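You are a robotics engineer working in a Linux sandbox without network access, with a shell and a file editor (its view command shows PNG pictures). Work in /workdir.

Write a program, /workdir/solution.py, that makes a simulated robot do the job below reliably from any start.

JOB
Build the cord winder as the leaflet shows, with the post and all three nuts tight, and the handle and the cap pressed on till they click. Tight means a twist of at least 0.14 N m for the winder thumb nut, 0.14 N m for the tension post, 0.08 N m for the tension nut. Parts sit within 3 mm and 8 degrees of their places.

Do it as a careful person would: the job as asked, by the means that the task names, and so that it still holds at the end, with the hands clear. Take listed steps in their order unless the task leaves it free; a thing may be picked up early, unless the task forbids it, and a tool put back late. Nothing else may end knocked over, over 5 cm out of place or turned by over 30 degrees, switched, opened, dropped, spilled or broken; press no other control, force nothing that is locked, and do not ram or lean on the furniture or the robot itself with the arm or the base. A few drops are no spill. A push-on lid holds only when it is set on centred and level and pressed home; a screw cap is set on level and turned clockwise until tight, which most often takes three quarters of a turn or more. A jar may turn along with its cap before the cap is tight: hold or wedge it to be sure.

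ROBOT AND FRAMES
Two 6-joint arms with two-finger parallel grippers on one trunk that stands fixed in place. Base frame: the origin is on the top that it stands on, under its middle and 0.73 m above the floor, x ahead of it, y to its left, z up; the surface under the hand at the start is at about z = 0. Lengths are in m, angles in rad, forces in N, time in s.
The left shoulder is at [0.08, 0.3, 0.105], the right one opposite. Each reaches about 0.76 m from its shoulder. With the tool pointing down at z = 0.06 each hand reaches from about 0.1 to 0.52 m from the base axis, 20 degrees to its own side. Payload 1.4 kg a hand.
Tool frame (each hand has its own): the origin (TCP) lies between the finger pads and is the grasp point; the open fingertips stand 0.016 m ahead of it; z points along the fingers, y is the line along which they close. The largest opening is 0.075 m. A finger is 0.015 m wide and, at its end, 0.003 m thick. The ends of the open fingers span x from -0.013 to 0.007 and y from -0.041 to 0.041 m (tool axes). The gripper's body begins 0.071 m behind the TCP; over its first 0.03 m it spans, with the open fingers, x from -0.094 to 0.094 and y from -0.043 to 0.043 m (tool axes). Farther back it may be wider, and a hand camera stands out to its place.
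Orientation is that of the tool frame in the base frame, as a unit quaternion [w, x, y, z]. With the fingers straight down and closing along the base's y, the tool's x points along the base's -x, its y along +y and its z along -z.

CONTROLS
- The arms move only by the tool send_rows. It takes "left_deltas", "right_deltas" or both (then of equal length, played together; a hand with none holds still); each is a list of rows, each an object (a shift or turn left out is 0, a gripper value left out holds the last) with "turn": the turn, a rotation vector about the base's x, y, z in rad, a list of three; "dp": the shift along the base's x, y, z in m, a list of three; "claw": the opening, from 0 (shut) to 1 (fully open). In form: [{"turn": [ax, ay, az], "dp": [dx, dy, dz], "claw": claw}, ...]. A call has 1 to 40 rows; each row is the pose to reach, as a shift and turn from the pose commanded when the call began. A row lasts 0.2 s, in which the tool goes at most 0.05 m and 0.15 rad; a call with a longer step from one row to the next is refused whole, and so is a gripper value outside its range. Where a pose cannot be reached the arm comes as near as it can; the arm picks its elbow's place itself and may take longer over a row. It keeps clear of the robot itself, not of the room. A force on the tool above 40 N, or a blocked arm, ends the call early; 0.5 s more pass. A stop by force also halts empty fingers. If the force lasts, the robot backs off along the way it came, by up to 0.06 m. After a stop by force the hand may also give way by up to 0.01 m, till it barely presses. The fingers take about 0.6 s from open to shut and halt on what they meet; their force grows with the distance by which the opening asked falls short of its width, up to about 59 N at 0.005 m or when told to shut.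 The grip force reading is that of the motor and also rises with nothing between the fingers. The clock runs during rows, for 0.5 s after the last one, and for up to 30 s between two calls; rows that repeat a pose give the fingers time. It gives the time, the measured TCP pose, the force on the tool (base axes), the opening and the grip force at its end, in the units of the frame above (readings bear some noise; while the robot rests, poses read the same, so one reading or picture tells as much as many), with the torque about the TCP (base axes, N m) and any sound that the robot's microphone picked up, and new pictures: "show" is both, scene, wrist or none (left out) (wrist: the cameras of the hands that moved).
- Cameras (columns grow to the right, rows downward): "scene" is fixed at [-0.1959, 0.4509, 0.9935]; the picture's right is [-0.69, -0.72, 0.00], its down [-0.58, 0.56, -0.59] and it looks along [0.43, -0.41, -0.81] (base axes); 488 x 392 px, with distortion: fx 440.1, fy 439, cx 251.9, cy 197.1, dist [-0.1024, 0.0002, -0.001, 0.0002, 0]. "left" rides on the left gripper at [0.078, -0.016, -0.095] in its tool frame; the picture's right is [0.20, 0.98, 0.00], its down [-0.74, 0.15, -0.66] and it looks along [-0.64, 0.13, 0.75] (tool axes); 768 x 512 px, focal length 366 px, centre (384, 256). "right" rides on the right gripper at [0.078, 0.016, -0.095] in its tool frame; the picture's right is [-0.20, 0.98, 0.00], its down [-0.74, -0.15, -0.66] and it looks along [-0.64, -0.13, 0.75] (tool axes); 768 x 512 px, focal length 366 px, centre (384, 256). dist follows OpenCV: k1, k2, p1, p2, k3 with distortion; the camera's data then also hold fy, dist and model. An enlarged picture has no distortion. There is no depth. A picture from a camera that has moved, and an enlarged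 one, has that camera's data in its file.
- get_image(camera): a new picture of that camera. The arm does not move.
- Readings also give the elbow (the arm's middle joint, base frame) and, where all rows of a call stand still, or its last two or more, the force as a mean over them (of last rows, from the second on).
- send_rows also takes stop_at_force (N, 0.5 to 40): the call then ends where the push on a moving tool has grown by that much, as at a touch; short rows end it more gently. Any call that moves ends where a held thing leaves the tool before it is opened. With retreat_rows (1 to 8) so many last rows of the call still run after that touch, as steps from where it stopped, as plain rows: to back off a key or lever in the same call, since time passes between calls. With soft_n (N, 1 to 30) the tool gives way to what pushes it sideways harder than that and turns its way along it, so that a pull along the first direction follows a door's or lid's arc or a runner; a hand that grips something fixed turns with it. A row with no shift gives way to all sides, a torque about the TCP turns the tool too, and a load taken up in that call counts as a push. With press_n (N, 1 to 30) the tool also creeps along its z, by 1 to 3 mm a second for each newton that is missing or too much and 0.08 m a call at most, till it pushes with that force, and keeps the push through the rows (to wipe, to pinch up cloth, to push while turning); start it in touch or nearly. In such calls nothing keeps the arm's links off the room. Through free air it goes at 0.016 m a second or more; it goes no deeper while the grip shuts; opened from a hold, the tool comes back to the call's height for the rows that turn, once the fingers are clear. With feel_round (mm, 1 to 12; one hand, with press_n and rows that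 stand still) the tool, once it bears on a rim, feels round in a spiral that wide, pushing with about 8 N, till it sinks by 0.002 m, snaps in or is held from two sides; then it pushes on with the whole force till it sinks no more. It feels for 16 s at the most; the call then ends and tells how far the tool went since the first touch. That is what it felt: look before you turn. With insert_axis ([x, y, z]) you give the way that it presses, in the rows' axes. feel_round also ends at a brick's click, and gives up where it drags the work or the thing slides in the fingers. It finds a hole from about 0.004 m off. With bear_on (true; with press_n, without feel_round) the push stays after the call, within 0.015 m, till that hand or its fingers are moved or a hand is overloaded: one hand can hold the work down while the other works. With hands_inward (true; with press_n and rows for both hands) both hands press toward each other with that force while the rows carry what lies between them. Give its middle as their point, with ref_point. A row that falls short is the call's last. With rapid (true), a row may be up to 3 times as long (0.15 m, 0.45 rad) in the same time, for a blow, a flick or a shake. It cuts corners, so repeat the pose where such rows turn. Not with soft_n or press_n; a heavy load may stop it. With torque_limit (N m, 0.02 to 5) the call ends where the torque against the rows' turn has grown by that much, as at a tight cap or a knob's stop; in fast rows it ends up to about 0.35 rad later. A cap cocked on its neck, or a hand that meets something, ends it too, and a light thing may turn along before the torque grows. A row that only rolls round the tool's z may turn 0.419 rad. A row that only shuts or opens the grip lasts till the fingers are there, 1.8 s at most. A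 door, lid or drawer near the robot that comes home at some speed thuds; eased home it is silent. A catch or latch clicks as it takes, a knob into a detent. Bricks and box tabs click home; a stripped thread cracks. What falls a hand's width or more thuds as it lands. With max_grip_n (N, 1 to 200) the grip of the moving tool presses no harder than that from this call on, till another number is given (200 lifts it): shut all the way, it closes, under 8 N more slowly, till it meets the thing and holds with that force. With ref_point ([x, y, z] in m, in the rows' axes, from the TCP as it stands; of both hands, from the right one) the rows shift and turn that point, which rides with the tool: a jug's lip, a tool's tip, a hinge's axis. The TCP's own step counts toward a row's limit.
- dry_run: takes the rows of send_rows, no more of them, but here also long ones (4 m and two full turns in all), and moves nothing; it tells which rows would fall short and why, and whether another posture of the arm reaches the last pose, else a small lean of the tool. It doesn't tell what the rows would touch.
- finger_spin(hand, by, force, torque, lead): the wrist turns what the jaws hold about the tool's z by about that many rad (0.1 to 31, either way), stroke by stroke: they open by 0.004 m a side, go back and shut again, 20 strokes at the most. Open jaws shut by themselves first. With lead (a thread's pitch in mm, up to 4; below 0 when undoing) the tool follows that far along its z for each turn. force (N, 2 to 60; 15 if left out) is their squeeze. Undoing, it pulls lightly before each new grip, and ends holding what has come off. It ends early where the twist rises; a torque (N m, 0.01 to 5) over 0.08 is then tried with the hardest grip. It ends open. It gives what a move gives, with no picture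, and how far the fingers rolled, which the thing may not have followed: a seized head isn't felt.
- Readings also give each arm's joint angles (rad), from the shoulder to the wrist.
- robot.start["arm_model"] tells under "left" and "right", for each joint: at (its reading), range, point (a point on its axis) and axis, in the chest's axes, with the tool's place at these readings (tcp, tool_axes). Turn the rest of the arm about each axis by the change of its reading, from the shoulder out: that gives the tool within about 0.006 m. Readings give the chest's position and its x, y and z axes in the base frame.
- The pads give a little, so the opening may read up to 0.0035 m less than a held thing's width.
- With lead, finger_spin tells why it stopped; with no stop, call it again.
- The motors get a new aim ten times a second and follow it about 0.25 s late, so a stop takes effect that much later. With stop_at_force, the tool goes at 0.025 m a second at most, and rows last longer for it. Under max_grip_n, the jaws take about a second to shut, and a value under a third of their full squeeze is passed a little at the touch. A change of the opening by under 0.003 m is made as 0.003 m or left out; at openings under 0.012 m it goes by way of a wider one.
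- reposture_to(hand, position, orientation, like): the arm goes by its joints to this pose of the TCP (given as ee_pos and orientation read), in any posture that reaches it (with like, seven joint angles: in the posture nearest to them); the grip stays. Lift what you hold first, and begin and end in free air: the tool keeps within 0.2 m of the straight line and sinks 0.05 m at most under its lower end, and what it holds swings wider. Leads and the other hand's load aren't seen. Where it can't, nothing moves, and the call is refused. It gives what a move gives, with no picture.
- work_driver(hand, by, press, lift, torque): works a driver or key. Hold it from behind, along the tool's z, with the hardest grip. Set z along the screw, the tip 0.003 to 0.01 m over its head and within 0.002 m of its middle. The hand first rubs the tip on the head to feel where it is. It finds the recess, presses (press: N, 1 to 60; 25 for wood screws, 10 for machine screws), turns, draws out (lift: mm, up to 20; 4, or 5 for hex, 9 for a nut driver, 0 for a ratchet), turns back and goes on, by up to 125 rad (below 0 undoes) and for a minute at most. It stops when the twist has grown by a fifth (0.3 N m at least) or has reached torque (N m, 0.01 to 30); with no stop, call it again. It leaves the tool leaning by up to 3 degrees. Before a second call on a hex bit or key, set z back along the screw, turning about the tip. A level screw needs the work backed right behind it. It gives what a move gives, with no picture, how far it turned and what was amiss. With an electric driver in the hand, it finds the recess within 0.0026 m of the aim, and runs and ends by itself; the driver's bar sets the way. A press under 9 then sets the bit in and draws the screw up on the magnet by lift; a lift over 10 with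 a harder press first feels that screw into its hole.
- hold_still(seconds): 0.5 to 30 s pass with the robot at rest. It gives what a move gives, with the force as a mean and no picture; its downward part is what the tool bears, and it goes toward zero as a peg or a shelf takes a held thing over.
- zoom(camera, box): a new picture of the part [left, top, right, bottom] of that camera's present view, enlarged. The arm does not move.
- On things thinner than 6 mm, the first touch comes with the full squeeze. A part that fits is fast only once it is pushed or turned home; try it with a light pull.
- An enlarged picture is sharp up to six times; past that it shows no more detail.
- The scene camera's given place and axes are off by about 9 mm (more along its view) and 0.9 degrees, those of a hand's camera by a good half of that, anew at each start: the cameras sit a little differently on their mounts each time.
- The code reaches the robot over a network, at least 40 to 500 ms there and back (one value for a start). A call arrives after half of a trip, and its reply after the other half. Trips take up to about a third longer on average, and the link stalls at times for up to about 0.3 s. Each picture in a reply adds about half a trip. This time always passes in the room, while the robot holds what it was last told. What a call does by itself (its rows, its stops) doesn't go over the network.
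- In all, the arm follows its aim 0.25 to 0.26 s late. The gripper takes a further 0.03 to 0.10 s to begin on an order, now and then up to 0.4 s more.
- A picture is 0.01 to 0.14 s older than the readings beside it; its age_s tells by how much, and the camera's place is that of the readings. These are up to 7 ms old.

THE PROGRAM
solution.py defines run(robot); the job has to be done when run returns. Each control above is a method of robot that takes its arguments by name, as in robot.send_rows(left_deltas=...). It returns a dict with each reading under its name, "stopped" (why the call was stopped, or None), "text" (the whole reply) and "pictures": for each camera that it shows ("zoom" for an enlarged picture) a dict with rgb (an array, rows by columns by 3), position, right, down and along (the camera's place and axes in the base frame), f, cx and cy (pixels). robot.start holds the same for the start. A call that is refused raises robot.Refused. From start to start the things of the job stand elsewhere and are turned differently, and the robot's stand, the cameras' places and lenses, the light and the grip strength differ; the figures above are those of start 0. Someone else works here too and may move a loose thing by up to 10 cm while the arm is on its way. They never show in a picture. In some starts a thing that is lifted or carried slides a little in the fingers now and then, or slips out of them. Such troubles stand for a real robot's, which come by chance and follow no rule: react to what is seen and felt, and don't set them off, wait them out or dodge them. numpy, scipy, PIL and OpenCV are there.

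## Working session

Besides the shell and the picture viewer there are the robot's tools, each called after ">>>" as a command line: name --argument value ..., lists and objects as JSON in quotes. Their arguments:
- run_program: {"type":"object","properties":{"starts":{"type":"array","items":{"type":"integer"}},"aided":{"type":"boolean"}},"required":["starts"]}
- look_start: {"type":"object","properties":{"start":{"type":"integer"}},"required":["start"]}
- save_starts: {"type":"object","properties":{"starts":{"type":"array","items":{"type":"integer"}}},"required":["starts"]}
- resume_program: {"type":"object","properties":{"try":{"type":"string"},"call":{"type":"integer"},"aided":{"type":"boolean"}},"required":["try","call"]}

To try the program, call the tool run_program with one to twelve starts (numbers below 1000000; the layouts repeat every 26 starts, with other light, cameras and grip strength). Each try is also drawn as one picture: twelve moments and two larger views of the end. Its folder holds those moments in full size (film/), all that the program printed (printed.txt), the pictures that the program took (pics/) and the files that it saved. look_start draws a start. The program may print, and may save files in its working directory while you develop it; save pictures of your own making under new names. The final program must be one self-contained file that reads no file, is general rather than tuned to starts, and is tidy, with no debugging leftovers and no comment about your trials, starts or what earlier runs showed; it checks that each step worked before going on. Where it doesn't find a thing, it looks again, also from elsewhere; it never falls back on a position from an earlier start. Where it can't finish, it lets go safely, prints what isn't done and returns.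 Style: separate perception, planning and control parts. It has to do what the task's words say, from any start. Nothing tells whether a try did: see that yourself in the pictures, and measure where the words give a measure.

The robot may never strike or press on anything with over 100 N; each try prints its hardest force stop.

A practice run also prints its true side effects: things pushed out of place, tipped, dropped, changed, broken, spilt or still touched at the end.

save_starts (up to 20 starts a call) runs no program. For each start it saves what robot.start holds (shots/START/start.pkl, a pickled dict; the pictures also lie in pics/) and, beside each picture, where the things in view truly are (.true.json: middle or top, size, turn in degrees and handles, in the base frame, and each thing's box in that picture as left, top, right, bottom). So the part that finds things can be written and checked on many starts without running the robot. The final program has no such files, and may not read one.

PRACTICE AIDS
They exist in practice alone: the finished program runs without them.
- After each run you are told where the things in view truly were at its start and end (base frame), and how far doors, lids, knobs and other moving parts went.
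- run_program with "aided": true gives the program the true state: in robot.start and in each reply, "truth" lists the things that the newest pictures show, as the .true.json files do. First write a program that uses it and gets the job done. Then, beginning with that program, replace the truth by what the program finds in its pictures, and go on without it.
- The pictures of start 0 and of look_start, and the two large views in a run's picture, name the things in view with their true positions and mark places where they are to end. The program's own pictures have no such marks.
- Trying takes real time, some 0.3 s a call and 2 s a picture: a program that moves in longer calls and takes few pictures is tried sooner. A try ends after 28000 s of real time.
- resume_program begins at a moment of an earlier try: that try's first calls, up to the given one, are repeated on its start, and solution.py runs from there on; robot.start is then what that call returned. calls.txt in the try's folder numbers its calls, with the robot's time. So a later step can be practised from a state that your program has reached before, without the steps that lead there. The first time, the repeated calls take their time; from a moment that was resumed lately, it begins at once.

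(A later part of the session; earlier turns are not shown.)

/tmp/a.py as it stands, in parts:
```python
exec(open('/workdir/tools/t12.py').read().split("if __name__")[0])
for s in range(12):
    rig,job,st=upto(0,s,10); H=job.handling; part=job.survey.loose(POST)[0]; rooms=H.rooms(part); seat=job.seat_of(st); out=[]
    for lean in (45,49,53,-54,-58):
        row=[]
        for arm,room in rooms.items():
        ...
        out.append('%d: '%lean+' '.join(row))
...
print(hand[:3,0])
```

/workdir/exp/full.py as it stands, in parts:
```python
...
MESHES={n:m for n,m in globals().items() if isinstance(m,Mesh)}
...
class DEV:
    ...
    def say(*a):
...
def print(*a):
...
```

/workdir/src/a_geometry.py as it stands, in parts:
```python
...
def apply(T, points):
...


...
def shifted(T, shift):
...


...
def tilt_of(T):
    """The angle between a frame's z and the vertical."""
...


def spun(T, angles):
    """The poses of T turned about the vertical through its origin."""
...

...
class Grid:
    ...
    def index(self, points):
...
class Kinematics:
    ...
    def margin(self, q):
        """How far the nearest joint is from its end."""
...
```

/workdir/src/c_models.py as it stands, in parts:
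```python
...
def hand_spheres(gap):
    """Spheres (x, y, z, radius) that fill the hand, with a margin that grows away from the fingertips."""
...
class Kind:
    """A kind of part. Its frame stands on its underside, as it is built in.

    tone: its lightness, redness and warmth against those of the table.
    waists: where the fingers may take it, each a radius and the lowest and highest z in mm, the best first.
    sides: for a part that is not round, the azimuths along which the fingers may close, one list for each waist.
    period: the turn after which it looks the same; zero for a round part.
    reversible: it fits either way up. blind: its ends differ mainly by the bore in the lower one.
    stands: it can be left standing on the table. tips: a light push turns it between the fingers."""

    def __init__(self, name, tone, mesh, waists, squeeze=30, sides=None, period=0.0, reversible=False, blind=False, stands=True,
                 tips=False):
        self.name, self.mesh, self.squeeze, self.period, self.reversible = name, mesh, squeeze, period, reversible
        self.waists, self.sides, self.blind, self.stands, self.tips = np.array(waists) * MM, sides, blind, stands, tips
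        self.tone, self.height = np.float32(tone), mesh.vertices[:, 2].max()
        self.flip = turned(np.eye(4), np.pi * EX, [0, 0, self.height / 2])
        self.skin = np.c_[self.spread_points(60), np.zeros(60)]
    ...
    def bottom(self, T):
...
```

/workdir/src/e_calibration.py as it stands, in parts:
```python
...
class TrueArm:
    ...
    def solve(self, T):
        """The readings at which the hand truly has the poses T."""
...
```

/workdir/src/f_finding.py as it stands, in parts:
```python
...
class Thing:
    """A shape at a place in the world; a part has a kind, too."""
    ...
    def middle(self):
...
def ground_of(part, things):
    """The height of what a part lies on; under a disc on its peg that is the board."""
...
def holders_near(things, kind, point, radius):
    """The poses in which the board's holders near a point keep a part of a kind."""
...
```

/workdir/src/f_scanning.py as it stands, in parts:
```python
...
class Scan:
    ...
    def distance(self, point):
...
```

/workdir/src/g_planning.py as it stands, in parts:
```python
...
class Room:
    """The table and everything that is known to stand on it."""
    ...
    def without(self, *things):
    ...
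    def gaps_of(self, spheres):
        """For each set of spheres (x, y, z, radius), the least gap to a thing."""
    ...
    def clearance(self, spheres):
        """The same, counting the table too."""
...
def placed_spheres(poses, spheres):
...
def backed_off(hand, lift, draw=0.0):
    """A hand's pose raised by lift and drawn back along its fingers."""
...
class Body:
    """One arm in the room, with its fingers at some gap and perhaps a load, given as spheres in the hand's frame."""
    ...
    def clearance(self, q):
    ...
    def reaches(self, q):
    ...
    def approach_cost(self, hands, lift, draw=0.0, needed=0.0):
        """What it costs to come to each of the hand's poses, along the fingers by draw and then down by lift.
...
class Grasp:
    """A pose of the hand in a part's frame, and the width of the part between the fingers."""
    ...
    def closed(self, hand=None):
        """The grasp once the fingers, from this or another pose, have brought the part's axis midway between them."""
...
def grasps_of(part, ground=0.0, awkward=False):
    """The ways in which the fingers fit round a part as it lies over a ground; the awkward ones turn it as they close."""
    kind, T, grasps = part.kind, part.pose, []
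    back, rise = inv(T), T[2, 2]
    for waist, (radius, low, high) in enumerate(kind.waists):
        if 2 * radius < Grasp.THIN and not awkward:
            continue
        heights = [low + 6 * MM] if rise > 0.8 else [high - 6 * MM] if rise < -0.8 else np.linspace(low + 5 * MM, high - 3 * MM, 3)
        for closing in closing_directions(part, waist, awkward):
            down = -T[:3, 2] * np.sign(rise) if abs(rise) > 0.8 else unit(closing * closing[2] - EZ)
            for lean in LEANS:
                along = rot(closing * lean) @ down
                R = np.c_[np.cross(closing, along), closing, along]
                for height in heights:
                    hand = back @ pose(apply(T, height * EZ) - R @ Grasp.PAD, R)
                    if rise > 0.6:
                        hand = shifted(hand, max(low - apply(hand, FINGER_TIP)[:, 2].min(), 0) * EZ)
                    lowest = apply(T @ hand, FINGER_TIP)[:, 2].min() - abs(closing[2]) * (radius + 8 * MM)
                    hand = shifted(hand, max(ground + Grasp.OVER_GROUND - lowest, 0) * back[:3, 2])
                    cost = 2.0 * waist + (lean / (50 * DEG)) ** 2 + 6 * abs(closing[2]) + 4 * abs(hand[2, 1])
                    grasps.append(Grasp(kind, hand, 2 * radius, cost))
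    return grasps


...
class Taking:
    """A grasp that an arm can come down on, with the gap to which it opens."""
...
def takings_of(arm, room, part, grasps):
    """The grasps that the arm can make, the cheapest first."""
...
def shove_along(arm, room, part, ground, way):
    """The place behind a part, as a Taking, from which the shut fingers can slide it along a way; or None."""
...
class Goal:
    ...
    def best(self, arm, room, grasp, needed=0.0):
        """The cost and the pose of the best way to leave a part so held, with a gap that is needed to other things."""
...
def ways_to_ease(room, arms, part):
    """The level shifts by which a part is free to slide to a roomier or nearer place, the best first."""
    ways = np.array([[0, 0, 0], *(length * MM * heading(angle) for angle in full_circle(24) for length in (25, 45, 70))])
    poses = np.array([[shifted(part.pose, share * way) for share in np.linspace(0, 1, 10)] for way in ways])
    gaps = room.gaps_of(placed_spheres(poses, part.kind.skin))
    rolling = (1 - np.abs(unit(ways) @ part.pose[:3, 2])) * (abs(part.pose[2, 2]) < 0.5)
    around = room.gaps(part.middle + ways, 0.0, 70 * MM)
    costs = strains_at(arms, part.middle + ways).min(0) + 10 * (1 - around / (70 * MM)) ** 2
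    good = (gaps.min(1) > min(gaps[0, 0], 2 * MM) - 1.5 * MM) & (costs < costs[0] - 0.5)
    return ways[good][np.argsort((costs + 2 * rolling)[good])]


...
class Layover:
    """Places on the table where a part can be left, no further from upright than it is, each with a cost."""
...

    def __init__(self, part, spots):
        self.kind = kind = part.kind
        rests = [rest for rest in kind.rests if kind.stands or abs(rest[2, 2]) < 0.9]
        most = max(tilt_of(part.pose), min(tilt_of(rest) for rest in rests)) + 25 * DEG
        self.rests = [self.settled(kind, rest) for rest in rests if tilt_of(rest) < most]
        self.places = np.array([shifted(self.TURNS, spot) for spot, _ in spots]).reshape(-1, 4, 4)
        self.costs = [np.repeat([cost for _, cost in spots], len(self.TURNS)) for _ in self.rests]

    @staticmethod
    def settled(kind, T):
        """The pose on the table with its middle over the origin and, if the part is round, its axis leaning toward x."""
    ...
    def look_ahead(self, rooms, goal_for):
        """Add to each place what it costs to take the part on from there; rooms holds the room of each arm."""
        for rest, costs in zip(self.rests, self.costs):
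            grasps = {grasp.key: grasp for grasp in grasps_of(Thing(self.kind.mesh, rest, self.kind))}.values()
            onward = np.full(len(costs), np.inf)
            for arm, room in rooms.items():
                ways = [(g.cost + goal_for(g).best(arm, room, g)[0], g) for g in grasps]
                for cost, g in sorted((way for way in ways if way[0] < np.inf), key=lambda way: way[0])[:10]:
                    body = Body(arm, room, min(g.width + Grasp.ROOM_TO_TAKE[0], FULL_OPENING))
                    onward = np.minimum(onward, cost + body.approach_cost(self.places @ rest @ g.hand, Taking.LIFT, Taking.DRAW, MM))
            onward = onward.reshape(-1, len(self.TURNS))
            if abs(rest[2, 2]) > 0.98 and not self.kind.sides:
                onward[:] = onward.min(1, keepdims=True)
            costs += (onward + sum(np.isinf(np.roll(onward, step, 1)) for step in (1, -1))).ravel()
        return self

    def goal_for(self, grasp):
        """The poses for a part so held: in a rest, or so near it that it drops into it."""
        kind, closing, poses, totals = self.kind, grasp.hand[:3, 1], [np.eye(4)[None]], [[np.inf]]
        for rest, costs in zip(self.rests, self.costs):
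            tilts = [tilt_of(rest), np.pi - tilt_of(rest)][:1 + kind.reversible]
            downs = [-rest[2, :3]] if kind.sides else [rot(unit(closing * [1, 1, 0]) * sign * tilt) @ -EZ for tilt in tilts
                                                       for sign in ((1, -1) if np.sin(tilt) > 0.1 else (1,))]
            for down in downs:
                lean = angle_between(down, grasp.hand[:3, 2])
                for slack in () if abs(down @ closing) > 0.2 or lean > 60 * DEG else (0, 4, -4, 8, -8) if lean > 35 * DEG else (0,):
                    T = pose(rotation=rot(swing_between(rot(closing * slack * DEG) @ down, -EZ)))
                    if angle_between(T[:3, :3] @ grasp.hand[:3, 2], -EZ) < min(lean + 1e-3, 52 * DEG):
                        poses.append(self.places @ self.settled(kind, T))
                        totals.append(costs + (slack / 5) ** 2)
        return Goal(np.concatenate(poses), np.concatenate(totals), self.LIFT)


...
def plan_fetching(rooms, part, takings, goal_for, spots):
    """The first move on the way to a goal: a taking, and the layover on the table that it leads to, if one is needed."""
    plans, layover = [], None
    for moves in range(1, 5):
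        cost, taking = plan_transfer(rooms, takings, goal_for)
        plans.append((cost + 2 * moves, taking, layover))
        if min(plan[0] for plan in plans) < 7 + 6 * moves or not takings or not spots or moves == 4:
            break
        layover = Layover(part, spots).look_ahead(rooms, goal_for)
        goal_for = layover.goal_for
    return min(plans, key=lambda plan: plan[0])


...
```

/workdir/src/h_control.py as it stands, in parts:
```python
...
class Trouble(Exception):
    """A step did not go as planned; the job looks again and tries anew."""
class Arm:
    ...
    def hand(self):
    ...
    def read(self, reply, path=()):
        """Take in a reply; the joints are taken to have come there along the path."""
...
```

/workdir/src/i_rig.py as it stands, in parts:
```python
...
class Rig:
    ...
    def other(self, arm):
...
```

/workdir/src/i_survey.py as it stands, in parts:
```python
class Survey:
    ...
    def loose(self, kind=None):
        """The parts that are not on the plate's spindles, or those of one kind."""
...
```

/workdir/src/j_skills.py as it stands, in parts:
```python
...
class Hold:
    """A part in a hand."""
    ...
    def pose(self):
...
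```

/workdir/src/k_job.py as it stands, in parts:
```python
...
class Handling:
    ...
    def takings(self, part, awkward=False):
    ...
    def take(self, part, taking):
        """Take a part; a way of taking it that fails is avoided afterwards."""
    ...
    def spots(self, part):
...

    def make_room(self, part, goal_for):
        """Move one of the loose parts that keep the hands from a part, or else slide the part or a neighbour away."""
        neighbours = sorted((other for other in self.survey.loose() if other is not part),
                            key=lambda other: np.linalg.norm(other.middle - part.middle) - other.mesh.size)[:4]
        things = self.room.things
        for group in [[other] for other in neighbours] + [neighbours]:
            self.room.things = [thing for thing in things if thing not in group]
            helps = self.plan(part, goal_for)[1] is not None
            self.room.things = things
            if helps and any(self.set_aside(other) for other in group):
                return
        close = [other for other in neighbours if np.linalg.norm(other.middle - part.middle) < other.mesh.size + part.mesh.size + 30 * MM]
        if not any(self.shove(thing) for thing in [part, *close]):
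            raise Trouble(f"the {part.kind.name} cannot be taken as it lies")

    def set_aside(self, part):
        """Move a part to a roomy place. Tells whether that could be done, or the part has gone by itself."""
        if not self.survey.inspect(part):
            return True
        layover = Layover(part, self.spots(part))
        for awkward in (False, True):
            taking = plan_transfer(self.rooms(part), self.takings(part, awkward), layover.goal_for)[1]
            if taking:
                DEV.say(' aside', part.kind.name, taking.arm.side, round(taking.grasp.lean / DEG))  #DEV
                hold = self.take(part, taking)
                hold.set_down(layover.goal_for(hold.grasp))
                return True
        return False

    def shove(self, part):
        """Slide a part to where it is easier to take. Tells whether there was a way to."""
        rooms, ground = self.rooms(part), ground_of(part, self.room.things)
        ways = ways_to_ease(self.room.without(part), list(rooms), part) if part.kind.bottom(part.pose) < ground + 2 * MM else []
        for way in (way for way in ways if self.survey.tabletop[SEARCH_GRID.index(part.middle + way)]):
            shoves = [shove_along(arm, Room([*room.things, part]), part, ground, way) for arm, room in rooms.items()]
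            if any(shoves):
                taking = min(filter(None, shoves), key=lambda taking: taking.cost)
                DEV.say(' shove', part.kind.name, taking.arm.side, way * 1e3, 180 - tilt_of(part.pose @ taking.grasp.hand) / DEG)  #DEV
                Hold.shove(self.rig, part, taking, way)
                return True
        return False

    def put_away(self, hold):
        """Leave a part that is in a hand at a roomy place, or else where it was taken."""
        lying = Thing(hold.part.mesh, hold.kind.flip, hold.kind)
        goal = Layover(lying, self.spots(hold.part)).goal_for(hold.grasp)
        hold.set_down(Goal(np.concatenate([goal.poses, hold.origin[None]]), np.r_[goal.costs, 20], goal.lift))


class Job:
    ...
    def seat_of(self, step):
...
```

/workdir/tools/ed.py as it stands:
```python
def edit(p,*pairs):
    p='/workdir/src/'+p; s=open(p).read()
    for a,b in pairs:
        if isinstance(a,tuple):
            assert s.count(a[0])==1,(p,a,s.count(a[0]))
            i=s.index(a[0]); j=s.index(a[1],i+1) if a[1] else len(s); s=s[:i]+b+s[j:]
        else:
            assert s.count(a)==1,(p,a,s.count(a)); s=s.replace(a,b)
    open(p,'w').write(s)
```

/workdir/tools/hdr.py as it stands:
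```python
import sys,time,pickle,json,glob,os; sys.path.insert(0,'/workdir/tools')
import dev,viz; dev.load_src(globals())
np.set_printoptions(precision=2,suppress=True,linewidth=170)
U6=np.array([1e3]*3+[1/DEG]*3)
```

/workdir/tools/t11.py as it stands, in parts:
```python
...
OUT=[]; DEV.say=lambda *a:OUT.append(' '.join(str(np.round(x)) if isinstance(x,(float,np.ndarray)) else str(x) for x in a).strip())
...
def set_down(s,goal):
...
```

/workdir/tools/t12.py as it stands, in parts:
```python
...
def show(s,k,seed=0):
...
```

```bash
cd /workdir && sed -i 's/split("if __name__")/split("\\nif __name__")/' /tmp/a.py tools/t12.py && python3 /tmp/a.py
```

```text
0 yaw -91 45: 32/18/13 6/0/-15 | 49: 31/13/6 6/0/-15 | 53: 29/0/-1 6/0/-15 | -54: 32/17/10 29/0/-6 | -58: 30/11/3 29/0/-5
1 yaw -44 45: 19/10/15 5/1/4 | 49: 17/9/9 5/2/5 | 53: 17/8/2 5/2/2 | -54: 36/16/13 28/1/1 | -58: 34/12/3 28/1/1
2 yaw -45 45: 19/9/13 5/0/-0 | 49: 18/6/9 6/2/5 | 53: 17/3/2 5/2/2 | -54: 36/16/13 26/0/-3 | -58: 34/11/3 26/0/-2
3 yaw -45 45: 22/11/17 0/0/-99 | 49: 20/10/9 0/0/-99 | 53: 19/8/2 0/0/-99 | -54: 35/12/13 5/0/-15 | -58: 34/11/3 11/0/-16
4 yaw -90 45: 16/13/16 25/13/17 | 49: 14/13/9 23/12/9 | 53: 14/10/2 22/12/2 | -54: 35/27/13 35/11/13 | -58: 33/13/3 33/10/3
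5 yaw -90 45: 26/13/13 0/0/-99 | 49: 24/12/9 0/0/-99 | 53: 22/1/2 0/0/-99 | -54: 33/16/13 0/0/-99 | -58: 32/11/3 7/0/-29
6 yaw -45 45: 20/10/13 6/1/4 | 49: 19/9/9 5/2/5 | 53: 18/4/2 5/2/2 | -54: 35/16/13 26/0/-3 | -58: 35/11/3 27/1/1
7 yaw -46 45: 20/10/17 6/1/4 | 49: 20/10/9 6/2/5 | 53: 18/9/2 5/2/2 | -54: 36/17/13 26/0/-3 | -58: 34/15/3 28/1/1
8 yaw -89 45: 13/10/13 20/11/17 | 49: 13/7/9 19/10/9 | 53: 12/5/2 18/10/2 | -54: 34/31/13 35/12/13 | -58: 32/17/3 34/12/3
9 yaw -89 45: 29/16/15 8/0/-15 | 49: 27/16/9 8/0/-13 | 53: 28/13/2 8/0/-11 | -54: 32/24/13 29/0/-6 | -58: 30/23/3 29/0/-5
10 yaw -46 45: 23/11/15 6/1/4 | 49: 22/10/9 5/2/5 | 53: 21/7/2 5/2/2 | -54: 36/18/13 27/1/1 | -58: 34/13/3 28/1/1
11 yaw -46 45: 20/10/13 3/0/-0 | 49: 19/2/9 4/1/1 | 53: 17/0/-2 4/1/2 | -54: 35/16/13 26/0/-3 | -58: 34/11/3 26/0/-2
[-0.53  0.   -0.85]
```

```bash
cd /workdir && cat > /tmp/a.py <<'E'
exec(open('/workdir/tools/t12.py').read().split("\nif __name__")[0])
rig,job,st,part,gf,lay=show(4,10)
rooms=job.handling.rooms(part); rest=lay.rests[0]; print(rest)
for g in {g.key:g for g in grasps_of(Thing(POST.mesh,rest,POST))}.values():
    if g.lean<62*DEG:
        body=Body(list(rooms)[0],list(rooms.values())[0],g.width+13*MM); hs=lay.places@rest@g.hand; q=body.arm.solve(hs); ok=body.reaches(q)
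        print('lean %.0f side %+.0f padz %.1f'%(g.lean/DEG,np.sign(g.hand[2,0]),apply(g.hand,Grasp.PAD)[2]*1e3),[round(gf(g).best(a,r,g)[0],1) for a,r in rooms.items()],ok.sum(),np.round(body.clearance(q[ok]).max()*1e3,1),np.isfinite(body.approach_cost(hs,Taking.LIFT,Taking.DRAW,MM)).sum())
E
python3 /tmp/a.py | sed 's/np.float64//g' | tail -32
```

```text
lean 58 side +1 padz 13.0 [inf, inf] 58 2.0 47
lean 58 side +1 padz 16.0 [inf, inf] 58 2.0 45
lean 58 side +1 padz 19.0 [inf, inf] 57 2.0 43
lean 53 side +1 padz 13.0 [inf, inf] 52 2.1 42
lean 53 side +1 padz 16.0 [inf, inf] 52 2.1 42
lean 53 side +1 padz 19.0 [inf, inf] 52 2.1 42
lean 49 side +1 padz 13.0 [inf, inf] 51 2.1 38
lean 49 side +1 padz 16.0 [inf, inf] 51 2.1 38
lean 49 side +1 padz 19.0 [inf, inf] 51 2.1 36
lean 45 side +1 padz 13.0 [inf, inf] 48 2.1 25
lean 45 side +1 padz 16.0 [inf, inf] 48 2.1 25
lean 45 side +1 padz 19.0 [(3.8), (3.8)] 48 2.1 25
lean 38 side +1 padz 13.0 [inf, inf] 48 -12.1 0
lean 38 side +1 padz 16.0 [inf, inf] 48 -12.1 0
lean 38 side +1 padz 19.0 [(3.4), (3.3)] 48 -12.1 0
lean 60 side -1 padz 13.0 [inf, inf] 52 1.5 28
lean 57 side -1 padz 16.0 [inf, inf] 53 1.5 22
lean 57 side -1 padz 19.0 [inf, inf] 52 1.5 21
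lean 54 side -1 padz 13.0 [inf, inf] 49 1.5 18
lean 54 side -1 padz 19.0 [inf, inf] 48 1.5 17
lean 50 side -1 padz 13.0 [inf, inf] 43 -3.7 0
lean 50 side -1 padz 16.0 [inf, inf] 43 -3.7 0
lean 50 side -1 padz 19.0 [(4.1), (4.2)] 45 -3.7 0
lean 45 side -1 padz 13.0 [inf, inf] 39 -13.2 0
lean 45 side -1 padz 16.0 [inf, inf] 38 -13.2 0
lean 45 side -1 padz 19.0 [(3.7), (3.8)] 39 -13.2 0
lean 40 side -1 padz 13.0 [inf, inf] 37 -22.6 0
lean 40 side -1 padz 16.0 [inf, inf] 37 -22.6 0
lean 40 side -1 padz 19.0 [(3.4), (3.7)] 36 -22.6 0
lean 34 side -1 padz 13.0 [inf, inf] 30 -33.8 0
lean 34 side -1 padz 16.0 [inf, inf] 31 -33.8 0
lean 34 side -1 padz 19.0 [(3.0), (4.7)] 31 -33.8 0
```

```bash
cd /workdir && cat > /tmp/fix4.py <<'E'
exec(open('/workdir/tools/ed.py').read())
edit('g_planning.py',
("""            onward = np.full(len(costs), np.inf)
""","""            grasps = [g for g in grasps if Room().clearance(placed_spheres(rest @ g.hand, hand_spheres(g.width))) > MM]
            onward = np.full(len(costs), np.inf)
"""))
edit('k_job.py',
("""        ways = ways_to_ease(self.room.without(part), list(rooms), part) if part.kind.bottom(part.pose) < ground + 2 * MM else []
        for way in (way for way in ways if self.survey.tabletop[SEARCH_GRID.index(part.middle + way)]):
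            shoves = [shove_along(arm, Room([*room.things, part]), part, ground, way) for arm, room in rooms.items()]
            if any(shoves):
""","""        if holders_near(self.room.things, part.kind, part.middle, 7 * MM):
            return False
        for way in ways_to_ease(self.room.without(part), list(rooms), part):
            shoves = [shove_along(arm, Room([*room.things, part]), part, ground, way) for arm, room in rooms.items()]
            if any(shoves) and self.survey.tabletop[SEARCH_GRID.index(part.middle + way)]:
"""))
E
python3 /tmp/fix4.py; cat > /tmp/a.py <<'E'
exec(open('/workdir/tools/t12.py').read().split("\nif __name__")[0])
rig,job,st,part,gf,lay=show(10,6)
H=job.handling; rooms=H.rooms(part)
for t in rig.room.things:
    d=t.mesh.distance(apply(inv(t.pose),part.middle[None]))[0]
    if d<0.12 and np.linalg.norm(t.middle-part.middle)<0.4: print(t.kind.name if t.kind else [n for n,m in MESHES.items() if m is t.mesh],t.middle*1e3,round(d*1e3))
ways=ways_to_ease(rig.room.without(part),list(rooms),part); print(ways[:6]*1e3,len(ways))
arm=rig.arms['right'].model
for room in(Room([part]),Room([*rooms[arm].things,part])): print([(t:=shove_along(arm,room,part,0.,w)) and round(180-tilt_of(part.pose@t.grasp.hand)/DEG) for w in ways])
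E
python3 /tmp/a.py | sed 's/np.float64//g' | tail -32
```

```text
== 10 drive flange [ 744. -226.    6.] axis [0. 0. 1.] seat [ 342.74 -108.73   29.5 ] r [(0.341), (0.497)]
 takings 0 []
 takings 0 []
 spots [((240, 120), 0.6), ((140, -100), 0.8), ((140, 60), 0.7), ((380, 20), 2.3), ((320, -320), 0.5), ((360, -480), 0.5), ((220, -540), 0.6), ((340, 300), 0.7)]
 rests [0] [((1.0), 96)]
['BOARD'] [ 560.   -285.     12.35] 59
drive flange [ 744. -226.    6.] -1
tension spring [ 682. -209.    7.] 60
cord guide [ 666. -284.   41.] 90
[[-35.    60.62   0.  ]
 [-24.15  -6.47   0.  ]
 [-31.82  31.82   0.  ]
 [-25.     0.     0.  ]
 [-24.15   6.47   0.  ]
 [-21.65 -12.5    0.  ]] 18
[47, None, 52, None, None, None, 52, 47, 47, 52, 47, 42, 47, 47, 42, 47, 47, 42]
[None, None, None, None, None, None, None, None, None, None, None, None, None, None, None, None, None, None]
```

View /workdir/shots/10/pics/000_scene.png

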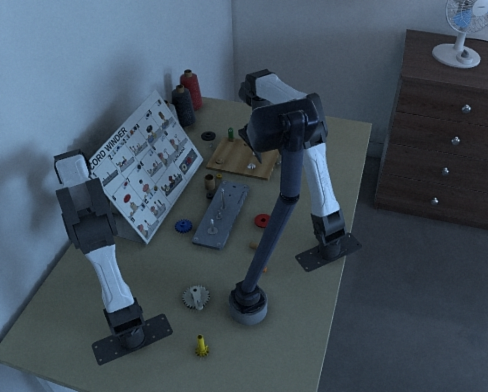

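```bash
cd /workdir && cat >> /tmp/a.py <<'E'
def name_of(t): return t.kind.name if t.kind else next(n for n,m in MESHES.items() if m is t.mesh)
print([(name_of(t),np.round(t.pose[:2,3]*1e3).tolist()) for t in rig.room.things if not t.kind])
fix=[t for t in rooms[arm].things if not t.kind]
for names in (['BOARD'],['LEAFLET'],['BEHIND_LEAFLET'],['CONE'],['cord guide'],['tension spring'],['PLATE','BOARD','LEAFLET','BEHIND_LEAFLET','CONE']):
    room=Room([part]+[t for t in rooms[arm].things if name_of(t) in names]); print(names,[(t:=shove_along(arm,room,part,0.,w)) and round(180-tilt_of(part.pose@t.grasp.hand)/DEG) for w in ways], len(takings_of(arm,room,part,grasps_of(part))))
E
python3 /tmp/a.py | sed 's/np.float64//g' | tail -8
```

```text
[('POLE', [0.0, 0.0]), ('SHOULDER', [60.0, -300.0]), ('SHOULDER', [60.0, 300.0]), ('LEAFLET', [480.0, 4.0]), ('BEHIND_LEAFLET', [552.0, 69.0]), ('PLATE', [343.0, -109.0]), ('BOARD', [560.0, -285.0])]
['BOARD'] [47, None, 52, None, None, None, 52, 47, 47, 52, 47, 42, 47, 47, 42, 47, 47, 42] 0
['LEAFLET'] [None, None, 52, None, None, None, 52, None, 47, 52, None, None, 47, None, None, 47, 47, None] 0
['BEHIND_LEAFLET'] [47, None, 52, None, None, None, 52, 47, 47, 52, 52, 42, 47, 47, 42, 47, 47, 42] 0
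['CONE'] [47, None, 52, None, None, None, 52, 47, 47, 52, 47, 42, 47, 47, 42, 47, 47, 42] 0
['cord guide'] [None, None, None, None, None, None, None, None, None, None, None, None, None, None, 42, None, None, None] 0
['tension spring'] [47, None, 52, None, None, None, 52, 47, 47, 52, 47, 42, 47, 47, 42, 47, 47, 42] 0
['PLATE', 'BOARD', 'LEAFLET', 'BEHIND_LEAFLET', 'CONE'] [None, None, 52, None, None, None, 52, None, 47, 52, None, None, 47, None, None, 47, 47, None] 0
```

```bash
cd /workdir && cat > /tmp/fix5.py <<'E'
exec(open('/workdir/tools/ed.py').read())
edit('k_job.py',
(("    def make_room(","    def set_aside("),'''    def make_room(self, part, goal_for):
        """Make a part easier to take: move a neighbour aside, slide the part itself, or slide a neighbour."""
        neighbours = sorted((other for other in self.survey.loose() if other is not part and other.kind is not DISC),
                            key=lambda other: np.linalg.norm(other.middle - part.middle) - other.mesh.size)[:4]
        close = [other for other in neighbours if np.linalg.norm(other.middle - part.middle) < other.mesh.size + part.mesh.size + 30 * MM]
        if not (self.clear_for(lambda: self.plan(part, goal_for)[1], neighbours) or self.shove(part)
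                or self.clear_for(lambda: self.plan_shove(part), neighbours) or any(self.shove(other) for other in close)):
            raise Trouble(f"the {part.kind.name} cannot be taken as it lies")

    def clear_for(self, planner, neighbours):
        """Move one of some parts aside if the planner then finds a plan. Tells whether one was moved."""
        things = self.room.things
        for group in [[other] for other in neighbours] + [neighbours]:
            self.room.things = [thing for thing in things if thing not in group]
            helps = planner()
            self.room.things = things
            if helps and any(self.set_aside(other) for other in group):
                return True
        return False

'''),
(("    def shove(","    def put_away("),'''    def plan_shove(self, part):
        """A way to slide a part to where it is easier to take, and the taking behind it; or None."""
        rooms, ground = self.rooms(part), ground_of(part, self.room.things)
        if holders_near(self.room.things, part.kind, part.middle, 7 * MM):
            return None
        for way in ways_to_ease(self.room.without(part), list(rooms), part):
            shoves = [shove_along(arm, Room([*room.things, part]), part, ground, way) for arm, room in rooms.items()]
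            if any(shoves) and self.survey.tabletop[SEARCH_GRID.index(part.middle + way)]:
                return min(filter(None, shoves), key=lambda taking: taking.cost), way
        return None

    def shove(self, part):
        """Slide a part to where it is easier to take. Tells whether there was a way to."""
        plan = self.plan_shove(part)
        if plan:
            DEV.say(' shove', part.kind.name, plan[0].arm.side, plan[1] * 1e3, 180 - tilt_of(part.pose @ plan[0].grasp.hand) / DEG)  #DEV
            Hold.shove(self.rig, part, *plan)
        return plan is not None

'''))
E
python3 /tmp/fix5.py; (timeout 570 python3 tools/t11.py 0 0 1 2 3 4 5 > /tmp/o1 2>&1 &  timeout 570 python3 tools/t11.py 0 6 7 8 9 10 11 > /tmp/o2 2>&1; wait); cat /tmp/o1 /tmp/o2 | cut -c1-260 | grep -v "aside [a-z ]* [RL] [0-9]* | 3\.[0-9] "
```

```text
0   tension post (2s): 9.3 (R, 90) lay | 6.8 (R, 45)
1   crank handle (3s): 9.3 (L, 89) lay | 6.8 (R, 45)
  tension post (2s): 16.7 (R, 82) lay | 6.8 (R, 45)
  tension post (2s): 17.0 (R, 53) lay | 6.8 (R, 45)
3   crank handle (0s): 10.9 (R, 65)
  tension post (3s): 9.4 (R, 90) lay | 6.8 (R, 45)
  cord guide (74s): inf None | FAIL the cord guide cannot be taken as it lies
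  tension post (1s): 10.8 (R, 120) lay | 6.7 (L, 45)
  crank handle (3s): 9.3 (R, 89) lay | 6.8 (R, 45)
  tension spring (24s): 12.7 (R, 90) lay | 12.1 (R, 90) lay | 12.1 (R, 90) lay | 12.1 (R, 90) lay | 12.1 (R, 90) lay | 12.1 (R, 90) lay | 12.1 (R, 90) lay | 12.1 (R, 90) lay | FAIL the tension spring cannot be brought the R way up
  crank handle (3s): 11.8 (L, 82) lay | 6.9 (L, 45)
  tension post (3s): 9.5 (R, 90) lay | 6.9 (R, 45)
  crank handle (3s): 9.3 (L, 89) lay | 6.8 (L, 45)
  thumb nut on the reel (3s): 14.1 (L, 135) lay | 6.7 (R, 45)
  crank handle (2s): 9.5 (L, 89) lay | 6.9 (L, 45)
  tension post (2s): 9.6 (R, 98) lay | 6.7 (L, 45)
  crank handle (3s): 9.3 (L, 97) lay | 6.7 (R, 45)
  tension post (2s): 10.5 (R, 98) lay | 6.9 (R, 45)
10   drive flange (26s): inf None | aside cord guide R 52 | inf None | shove drive flange R [-32.  32.   0.] 52.0 | inf None | shove drive flange R [-22.  39.   0.] 42.0 | inf None | shove tension spring R [-61.  35.   0.] 42.0 | inf None | FAIL the drive flan
11   thumb nut on the reel (10s): 17.7 (R, 172) lay | 14.4 (R, 135) lay | 7.3 (R, 54)
  tension post (2s): 9.8 (R, 98) lay | 6.8 (R, 45)
```

```bash
cd /workdir && cat > /tmp/a.py <<'E'
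exec(open('/workdir/tools/t12.py').read().split("\nif __name__")[0])
def name_of(t): return t.kind.name if t.kind else next(n for n,m in MESHES.items() if m is t.mesh)
def why(arm,room,hands,gap,lift):
    b=Body(arm,room,gap); q=arm.solve(np.stack([backed_off(hands,h) for h in(0,lift)],1)); ok=b.reaches(q).all(1)
    return ok.sum(),np.round(b.clearance(q[ok]).min(1).max()*1e3,1) if ok.any() else None
rig,job,st,part,gf,lay=show(3,14); H=job.handling; rooms=H.rooms(part)
for t in H.takings(part):
    g=t.grasp.closed(); print('guide',round(g.lean/DEG),g.width,np.sign(g.hand[2,0]),why(t.arm,rooms[t.arm],gf(g).poses@g.hand,g.width+6*MM,22*MM),len(lay.goal_for(g).poses),lay.goal_for(g).best(t.arm,rooms[t.arm],g)[0])
print([np.round(r[2,:3],1) for r in lay.rests])
arm=rig.arms['right'].model
for lean in(0,20,30,40,45,50,54,-20,-30,-40,-45,-50,-54):
    out=[]
    for az,w in((0,8),(90,18)):
        R=rot(EZ*az*DEG)@rot(EY*lean*DEG)@np.diag([-1.,1,-1]); hand=pose(np.array([0,0,36*MM])-R@Grasp.PAD,R); out.append(why(arm,rooms[arm],spun(job.seat_of(st),[0,np.pi])@hand,(w+6)*MM,22*MM))
    print(lean,out)
rig,job,st,part,gf,lay=show(5,13); H=job.handling; rooms=H.rooms(part)
c,t,l=H.plan(part,gf); g=t.grasp.closed(); c2,T=l.goal_for(g).best(t.arm,rooms[t.arm],g); print(c,t.cost,c2,T, [round(tilt_of(r)/DEG) for r in l.rests],[x.min() for x in l.costs])
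E
python3 /tmp/a.py | sed 's/np.float64//g;s/np.int64//g' | grep -v spots
```

```text
== 3 cord guide [ 666. -426.   41.] axis [0. 0. 1.] seat [ 438.45 -322.4     2.  ] r [(0.379), (0.728)]
 takings 2 [('r', 45), ('r', 50)]
 takings 2 [('r', 45), ('r', 50)]
 rests [90, 90, 90, 90] [((inf), 0), ((inf), 0), ((3.5), 44), ((3.5), 44)]
guide 45 0.0181 -1.0 ((1), (-19.8)) 289 inf
guide 52 0.0181 -1.0 ((1), (-22.2)) 289 inf
[array([1., 0., 0.]), array([-1.,  0.,  0.]), array([ 0., -1.,  0.]), array([0., 1., 0.])]
0 [((1), (17.9)), ((1), (9.2))]
20 [((0), None), ((0), None)]
30 [((0), None), ((0), None)]
40 [((0), None), ((1), (11.1))]
45 [((0), None), ((1), (11.5))]
50 [((0), None), ((1), (5.7))]
54 [((0), None), ((1), (-1.7))]
-20 [((1), (-7.2)), ((1), (9.5))]
-30 [((1), (-17.3)), ((1), (9.9))]
-40 [((1), (-21.5)), ((1), (10.5))]
-45 [((1), (-18.4)), ((1), (10.7))]
-50 [((1), (-20.7)), ((1), (10.9))]
-54 [((1), (-21.9)), ((1), (10.6))]
== 5 tension spring [ 263. -394.    5.] axis [ 1.  -0.1  0. ] seat [ 343.07 -336.55   52.4 ] r [(0.285), (0.697)]
 takings 30 [('r', 75), ('r', 80), ('r', 90), ('r', 100), ('r', 105), ('r', 115), ('r', 120), ('r', 125), ('r', 130), ('r', 135)]
 takings 141 [('r', 75), ('r', 80), ('r', 85), ('r', 90), ('r', 95), ('r', 100), ('r', 105), ('r', 110), ('r', 115), ('r', 120), ('r', 125), ('r', 130), ('r', 135)]
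 rests [0, 90] [((1.0), 96), ((inf), 0)]
12.717504131956808 0.2246531735199017 6.4928509584369065 [[-0.5  -0.   -0.87  0.25]
 [-0.87  0.    0.5  -0.08]
 [-0.    1.   -0.    0.  ]
 [ 0.    0.    0.    1.  ]] [0, 90] [(1.6487935906713196), (6.085101295229159)]
```

```bash
cd /workdir && cat > /tmp/fix6.py <<'E'
exec(open('/workdir/tools/ed.py').read())
edit('g_planning.py',
("""        rests = [rest for rest in kind.rests if kind.stands or abs(rest[2, 2]) < 0.9]
        most = max(tilt_of(part.pose), min(tilt_of(rest) for rest in rests)) + 25 * DEG
        self.rests = [self.settled(kind, rest) for rest in rests if tilt_of(rest) < most]
""","""        most = max(tilt_of(part.pose), min(tilt_of(rest) for rest in kind.rests if not self.is_shaky(rest))) + 25 * DEG
        self.rests = [self.settled(kind, rest) for rest in kind.rests if tilt_of(rest) < most and (shaky or not self.is_shaky(rest))]
"""),
("def __init__(self, part, spots):","def __init__(self, part, spots, shaky=False):"),
("""        self.costs = [np.repeat([cost for _, cost in spots], len(self.TURNS)) for _ in self.rests]
""","""        self.costs = [np.repeat([cost + 12 * self.is_shaky(rest) for _, cost in spots], len(self.TURNS)) for rest in self.rests]

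    def is_shaky(self, rest):
        return not self.kind.stands and abs(rest[2, 2]) > 0.9
"""),
("""                for slack in () if abs(down @ closing) > 0.2 or lean > 60 * DEG else (0, 4, -4, 8, -8) if lean > 35 * DEG else (0,):
""","""                slacks = (0, 4, -4, 8, -8) if lean > 35 * DEG and not self.is_shaky(rest) else (0,)
                for slack in slacks if abs(down @ closing) < 0.2 and lean < 60 * DEG else ():
"""),
("Layover(part, spots).look_ahead","Layover(part, spots, shaky=True).look_ahead"),
("min(lean + 1e-3, 52 * DEG)","min(lean + 1e-3, 54 * DEG)"),
)
edit('c_models.py',("stands: it can be left standing on the table.","stands: it stands firmly on the table."))
E
python3 /tmp/fix6.py; cat > /tmp/a.py <<'E'
exec(open('/workdir/tools/t12.py').read().split("\nif __name__")[0])
rig,job,st,part,gf,lay=show(5,13); H=job.handling
c,t,l=H.plan(part,gf); h=H.take(part,t); h.set_down(l.goal_for(h.grasp)); print(part.pose); rooms=H.rooms(part)
lay=Layover(part,H.spots(part),True).look_ahead(rooms,gf)
for t in sorted(H.takings(part),key=lambda t:t.grasp.lean)[::3]:
    g=t.grasp.closed(); G=lay.goal_for(g)
    if abs(g.lean/DEG-90)>30: print(t.arm.side,round(g.lean/DEG),np.sign(g.hand[2,0]),round(t.cost,1),apply(g.hand,Grasp.PAD)*1e3,len(G.poses),G.best(t.arm,rooms[t.arm],g)[0],gf(g).best(t.arm,rooms[t.arm],g)[0])
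E
python3 /tmp/a.py | sed 's/np.float64//g;s/np.int64//g' | grep -v spots; python3 tools/t11.py 0 3
```

```text
== 5 tension spring [ 263. -394.    5.] axis [ 1.  -0.1  0. ] seat [ 343.07 -336.55   52.4 ] r [(0.285), (0.697)]
 takings 30 [('r', 75), ('r', 80), ('r', 90), ('r', 100), ('r', 105), ('r', 115), ('r', 120), ('r', 125), ('r', 130), ('r', 135)]
 takings 141 [('r', 75), ('r', 80), ('r', 85), ('r', 90), ('r', 95), ('r', 100), ('r', 105), ('r', 110), ('r', 115), ('r', 120), ('r', 125), ('r', 130), ('r', 135)]
 rests [0, 90] [((1.0), 96), ((inf), 0)]
[[-0.5   0.    0.87  0.23]
 [-0.87 -0.   -0.5  -0.08]
 [-0.   -1.    0.    0.  ]
 [ 0.    0.    0.    1.  ]]
left 122 -1.0 0.5 [-0.  -5.3  9. ] 289 inf inf
right 122 -1.0 0.7 [-0.  -5.3 11. ] 289 inf inf
right 123 1.0 0.7 [ 0.   -4.91 11.  ] 385 inf inf
right 126 1.0 0.7 [ 0.   -4.98 11.  ] 769 inf inf
left 127 -1.0 0.6 [ 0.   -5.47 11.  ] 865 inf inf
right 127 -1.0 0.9 [ 0.   -5.47 11.  ] 865 inf inf
left 131 -1.0 0.8 [-0.   -5.56 11.  ] 865 inf inf
right 131 -1.0 1.1 [-0.   -5.56 11.  ] 865 inf inf
left 135 -1.0 0.9 [-0.   -5.61 11.  ] 865 inf inf
right 135 -1.0 1.3 [-0.   -5.61 11.  ] 865 inf inf
3   cord guide (11s): 21.6 (R, 45) lay | 2.5 (R, 8)
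```

```bash
cd /workdir && cat > /tmp/a.py <<'E'
exec(open('/workdir/tools/t12.py').read().split("\nif __name__")[0])
rig,job,st,part,gf,lay=show(5,13); H=job.handling
c,t,l=H.plan(part,gf); h=H.take(part,t); h.set_down(l.goal_for(h.grasp)); rooms=H.rooms(part); arm=rig.arms['right'].model
for g in grasps_of(part)[1::3]:
    b=Body(arm,rooms[arm],g.width+13*MM); hand=part.pose@g.hand; q=arm.solve(hand)
    if abs(g.lean/DEG-90)>31: print(round(g.lean/DEG),np.sign(g.hand[2,0]),round(arm.kinematics.margin(q),2),b.approach_cost(hand[None],Taking.LIFT,Taking.DRAW),part.mesh.distance(apply(g.hand,hand_spheres(g.width+13*MM)[:,:3])).min()*1e3)
E
python3 /tmp/a.py | sed 's/np.float64//g;s/np.int64//g' | tail -22; grep -n "def distance" -B22 -A12 src/b_mesh.py
```

```text
123 1.0 0.61 [0.23] 8.046172417463845
126 1.0 0.6 [0.23] 8.048554531439736
130 1.0 0.58 [inf] 8.05310720602459
135 1.0 0.55 [inf] 8.060099536958628
140 1.0 0.51 [inf] 8.067455818692805
146 1.0 0.46 [inf] 8.075360556024147
58 1.0 0.09 [inf] 8.061522053895473
53 1.0 0.01 [inf] 8.07882150714026
49 1.0 -0.05 [inf] 8.088179833764777
45 1.0 -0.12 [inf] 8.087371233904912
38 1.0 -0.25 [inf] 8.08805031979111
57 -1.0 0.37 [inf] 8.046172417463838
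54 -1.0 0.34 [inf] 8.048554531439729
50 -1.0 0.3 [inf] 8.053107206024597
45 -1.0 0.25 [inf] 8.060099536958635
40 -1.0 0.18 [inf] 8.0674558186928
34 -1.0 0.1 [inf] 8.075360556024147
122 -1.0 0.44 [0.25] 8.06152205389548
127 -1.0 0.38 [0.31] 8.078821507140267
131 -1.0 0.32 [0.4] 8.08817983376477
135 -1.0 0.26 [0.55] 8.087371233904905
142 -1.0 0.13 [inf] 8.088050319791117
86-        vertices, quads, edges, sides, used = [], [], [], [], 0
87-        for loops in solids:
88-            here = used + np.arange(loops.shape[0] * loops.shape[1]).reshape(loops.shape[:2])
89-            beside, above = np.roll(here, -1, 1), np.roll(here, -1, 0)
90-            quads.append(np.stack([here, beside, np.roll(beside, -1, 0), above], -1).reshape(-1, 4))
91-            edges += [np.stack([here, beside], -1), np.stack([above, here], -1)]
92-            sides += [np.stack([here, np.roll(here, 1, 0)], -1), np.stack([here, np.roll(here, 1, 1)], -1)]
93-            vertices.append(loops.reshape(-1, 3) * MM)
94-            used += here.size
95-        self.vertices, self.quads = np.vstack(vertices), np.vstack(quads)
96-        corners = self.vertices[self.quads]
97-        areas = np.cross(corners[:, 2] - corners[:, 0], corners[:, 3] - corners[:, 1])
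98-        self.normals, self.middles = unit(areas), corners.mean(1)
99-        self.areas = np.linalg.norm(areas, axis=1) / 2
100-        edges, sides = (np.vstack([a.reshape(-1, 2) for a in group]) for group in (edges, sides))
101-        real = (self.areas[sides] > 1e-11).all(1)
102-        self.edges, self.sides = edges[real], sides[real]
103-        self.sharp = np.einsum("ij,ij->i", *self.normals[self.sides.T]) < np.cos(crease)
104-        self.centre = (self.vertices.min(0) + self.vertices.max(0)) / 2
105-        self.size = np.linalg.norm(self.vertices - self.centre, axis=1).max()
106-        self.blocks = [block for loops in solids for block in blocks_of(loops)]
107-
108:    def distance(self, points):
109-        """Roughly how far points are from the mesh, below zero inside; bores count as filled."""
110-        nearest = np.inf
111-        for block in self.blocks:
112-            x, y, z = (np.abs(points - block[:3]) - block[3:6] + [block[6], block[6], 0]).T
113-            side = np.hypot(np.maximum(x, 0), np.maximum(y, 0)) + np.minimum(np.maximum(x, y), 0) - block[6]
114-            outside = np.hypot(np.maximum(side, 0), np.maximum(z, 0))
115-            nearest = np.minimum(nearest, outside + np.minimum(np.maximum(side, z), 0))
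116-        return nearest
117-
118-    def centre_of_mass(self):
119-        volumes = self.areas * np.einsum("ij,ij->i", self.normals, self.middles)
120-        return 0.75 * volumes @ self.middles / volumes.sum()
```

```bash
cd /workdir && cat > /tmp/fix7.py <<'E'
exec(open('/workdir/tools/ed.py').read())
edit('g_planning.py',
("""np.linspace(low + 5 * MM, high - 3 * MM, 3)
""","""np.linspace(low + 5 * MM, high - 3 * MM, 3)
        if kind.reversible and abs(rise) < 0.8:
            heights = [*heights[::2], *(kind.height - heights[::2])]
"""))
E
python3 /tmp/fix7.py; cat > /tmp/a.py <<'E'
exec(open('/workdir/tools/t12.py').read().split("\nif __name__")[0])
def name_of(t): return t.kind.name if t.kind else next(n for n,m in MESHES.items() if m is t.mesh)
rig,job,st,part,gf,lay=show(10,6); H=job.handling
for _ in range(3): H.make_room(part,gf); print(OUT[-1],part.middle*1e3)
arm=rig.arms['right'].model; rooms=H.rooms(part)
for t in rooms[arm].things: 
    if np.linalg.norm(t.middle-part.middle)<.5: print(name_of(t),t.middle*1e3,len(takings_of(arm,Room([t]),part,grasps_of(part))))
print([(round(t.grasp.lean/DEG),round(t.cost,1)) for t in H.takings(part)],ways_to_ease(rig.room.without(part),list(rooms),part)*1e3)
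E
(python3 /tmp/a.py | sed 's/np.float64//g;s/np.int64//g' | tail -n +5 >/tmp/o1 & python3 tools/t11.py 0 0 1 2 3 4 5 | grep "spring (\|FAIL\|core (" > /tmp/o2; wait); cat /tmp/o1 /tmp/o2
```

```text
 rests [0] [((1.0), 96)]
aside cord guide right 52 [ 744. -226.    6.]
shove drive flange right [-32.  32.   0.] 52.0 [ 712.18 -194.18    6.  ]
shove drive flange right [-22.  39.   0.] 42.0 [ 689.68 -155.21    6.  ]
LEAFLET [537.17  55.65 131.09] 0
PLATE [331.85 -97.42  48.2 ] 6
BOARD [ 560.   -285.     12.35] 0
crank wheel [265.15 -28.11  46.9 ] 6
idler gear [314.66 -79.55  25.7 ] 6
reel pinion [ 342.74 -108.73   50.7 ] 6
reel core [ 484. -113.   22.] 6
top flange [ 255. -189.    6.] 6
tension disc [ 494. -276.   20.] 6
tension disc [ 540. -322.   23.] 6
tension spring [ 682. -209.    7.] 6
thumb nut [272.7  -35.96  62.  ] 6
crank handle [238.03   0.07  71.85] 6
thumb nut [436. -91.   7.] 6
tension post [ 451. -396.    9.] 6
tension nut [ 509. -160.    7.] 6
idler cap [314.66 -79.55  42.35] 6
cord guide [ 340.   -340.      9.05] 6
[] [[-21.65 -12.5    0.  ]
 [-24.15  -6.47   0.  ]
 [-17.68 -17.68   0.  ]]
  tension spring (2s): 10.1 (R, 135) lay | 2.8 (R, 8)
```

```bash
cd /workdir && cat > /tmp/a.py <<'E'
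exec(open('/workdir/tools/t12.py').read().split("\nif __name__")[0])
rig,job,st,part,gf,lay=show(10,6); H=job.handling
arm=rig.arms['right'].model; fixed=Room([t for t in H.rooms(part)[arm].things if not t.kind]); P=part.pose
print('     ',' '.join('%3d'%x for x in range(560,761,20)))
for y in range(-100,-361,-20):
    row=[]
    for x in range(560,761,20):
        part.pose=shifted(P,[x*MM-P[0,3],y*MM-P[1,3],0])
        if fixed.gaps_of(placed_spheres(part.pose,part.kind.skin))<0: row.append('  #'); continue
        a=takings_of(arm,fixed,part,grasps_of(part)); row.append('%3d'%len(a) if a else '  s' if shove_along(arm,Room([*fixed.things,part]),part,0.,np.array([-0.03,0,0])) else '  .')
    print(y,' ',' '.join(row))
E
time python3 /tmp/a.py | tail -n +6
```

```text
      560 580 600 620 640 660 680 700 720 740 760
-100     #   #   #   #   #   #   #   #   #   .   .
-120     #   #   #   #   #   #   #   #   .   .   .
-140     #   #   #   #   #   #   #   .   .   .   .
-160     #   #   #   #   #   #   2   .   .   .   .
-180     #   #   #   #   #  14   5   .   .   .   .
-200     #   #   #   #   #   #   5   .   .   .   .
-220     #   #   #   #   #   #   #   s   s   .   .
-240     #   #   #   #   #   #   #   #   s   .   .
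-260     #   #   #   #   #   #   #   #   #   .   .
-280     #   #   #   #   #   #   #   #   #   .   .
-300     #   #   #   #   #   #   #   #   s   .   .
-320     #   #   #   #   #   #   #   1   s   .   .
-340     #   #   #   #   #   #   7   s   s   .   .
-360     #   #   #   #   #  16   9   s   s   .   .
real	0m10.807s
user	0m10.755s
sys	0m0.097s
```

```bash
cd /workdir && cat > /tmp/fix8.py <<'E'
exec(open('/workdir/tools/ed.py').read())
edit('g_planning.py',("for length in (25, 45, 70))","for length in (25, 45, 65, 85))"),("np.linspace(0, 1, 10)] for way","np.linspace(0, 1, 12)] for way"))
edit('k_job.py',
(("    def make_room(","    def clear_for("),'''    def make_room(self, part, goal_for):
        """Make a part easier to take, by moving a neighbour aside or by sliding the part itself."""
        neighbours = sorted((other for other in self.survey.loose() if other is not part and other.kind is not DISC),
                            key=lambda other: np.linalg.norm(other.middle - part.middle) - other.mesh.size)[:4]
        if not (self.clear_for(lambda: self.plan(part, goal_for)[1], neighbours) or self.shove(part, True)
                or self.clear_for(lambda: self.plan_shove(part, True), neighbours) or self.shove(part, False)):
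            raise Trouble(f"the {part.kind.name} cannot be taken as it lies")

'''),
("""            if helps and any(self.set_aside(other) for other in group):
""","""            if helps and (any(self.set_aside(other) for other in group) or any(self.shove(other, False) for other in group)):
"""),
(("    def plan_shove(","    def put_away("),'''    def plan_shove(self, part, suffices):
        """The taking behind a part and a way to slide it to a handier place, or None; suffices: it can be taken there."""
        rooms, ground = self.rooms(part), ground_of(part, self.room.things)
        if holders_near(self.room.things, part.kind, part.middle, 7 * MM):
            return None
        grasps = grasps_of(part, ground)
        for way in ways_to_ease(self.room.without(part), list(rooms), part):
            moved = Thing(part.mesh, shifted(part.pose, way), part.kind)
            if suffices and sum(len(takings_of(arm, room, moved, grasps)) for arm, room in rooms.items()) < 3:
                continue
            shoves = [shove_along(arm, Room([*room.things, part]), part, ground, way) for arm, room in rooms.items()]
            if any(shoves) and self.survey.tabletop[SEARCH_GRID.index(moved.middle)]:
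                return min(filter(None, shoves), key=lambda taking: taking.cost), way
        return None

    def shove(self, part, suffices):
        """Slide a part to a handier place. Tells whether there was a way to."""
        plan = self.plan_shove(part, suffices)
        if plan:
            DEV.say(' shove', part.kind.name, plan[0].arm.side, plan[1] * 1e3, 180 - tilt_of(part.pose @ plan[0].grasp.hand) / DEG)  #DEV
            Hold.shove(self.rig, part, *plan)
        return plan is not None

'''))
E
python3 /tmp/fix8.py; (timeout 570 python3 tools/t11.py 1 10 0 1 2 3 4 > /tmp/o1 2>&1 &  timeout 570 python3 tools/t11.py 1 5 6 7 8 9 11 > /tmp/o2 2>&1; wait); cat /tmp/o1 /tmp/o2 | cut -c1-360 | grep  "inf\|FAIL\|lay.*lay"
```

```text
10   drive flange (10s): inf None | FAIL the drive flange cannot be taken as it lies
  tension post (4s): inf None | aside cord guide R 52 | 16.5 (R, 131) lay | 7.5 (R, 54)
11   thumb nut on the reel (10s): 17.7 (R, 172) lay | 14.4 (R, 135) lay | 7.3 (R, 54)
```

```bash
cd /workdir && cat > /tmp/fix9.py <<'E'
exec(open('/workdir/tools/ed.py').read())
edit('k_job.py',
(("        if not (self.clear_for(lambda: self.plan(part","    def clear_for("),'''        if self.clear_for(lambda: self.plan(part, goal_for)[1], neighbours):
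            return
        for suffices in (True, False):
            if self.shove(part, suffices) or self.clear_for(functools.partial(self.plan_shove, part, suffices), neighbours):
                return
        raise Trouble(f"the {part.kind.name} cannot be taken as it lies")

'''))
E
python3 /tmp/fix9.py; (timeout 570 python3 tools/t11.py 1 10  > /tmp/o1 2>&1 &  timeout 570 python3 tools/t11.py 2 10 9 2 > /tmp/o2 2>&1; wait); cat /tmp/o1 /tmp/o2 | cut -c1-460 | grep  "inf\|FAIL\|lay.*lay"
```

```text
10   drive flange (37s): inf None | aside cord guide R 52 | inf None | shove drive flange R [-32.  32.   0.] 52.0 | inf None | shove drive flange R [-22.  39.   0.] 42.0 | inf None | FAIL the drive flange cannot be taken as it lies
  drive flange (40s): inf None | aside cord guide R 52 | inf None | shove drive flange R [-32.  32.   0.] 52.0 | inf None | shove drive flange R [-22.  39.   0.] 42.0 | inf None | FAIL the drive flange cannot be taken as it lies
```

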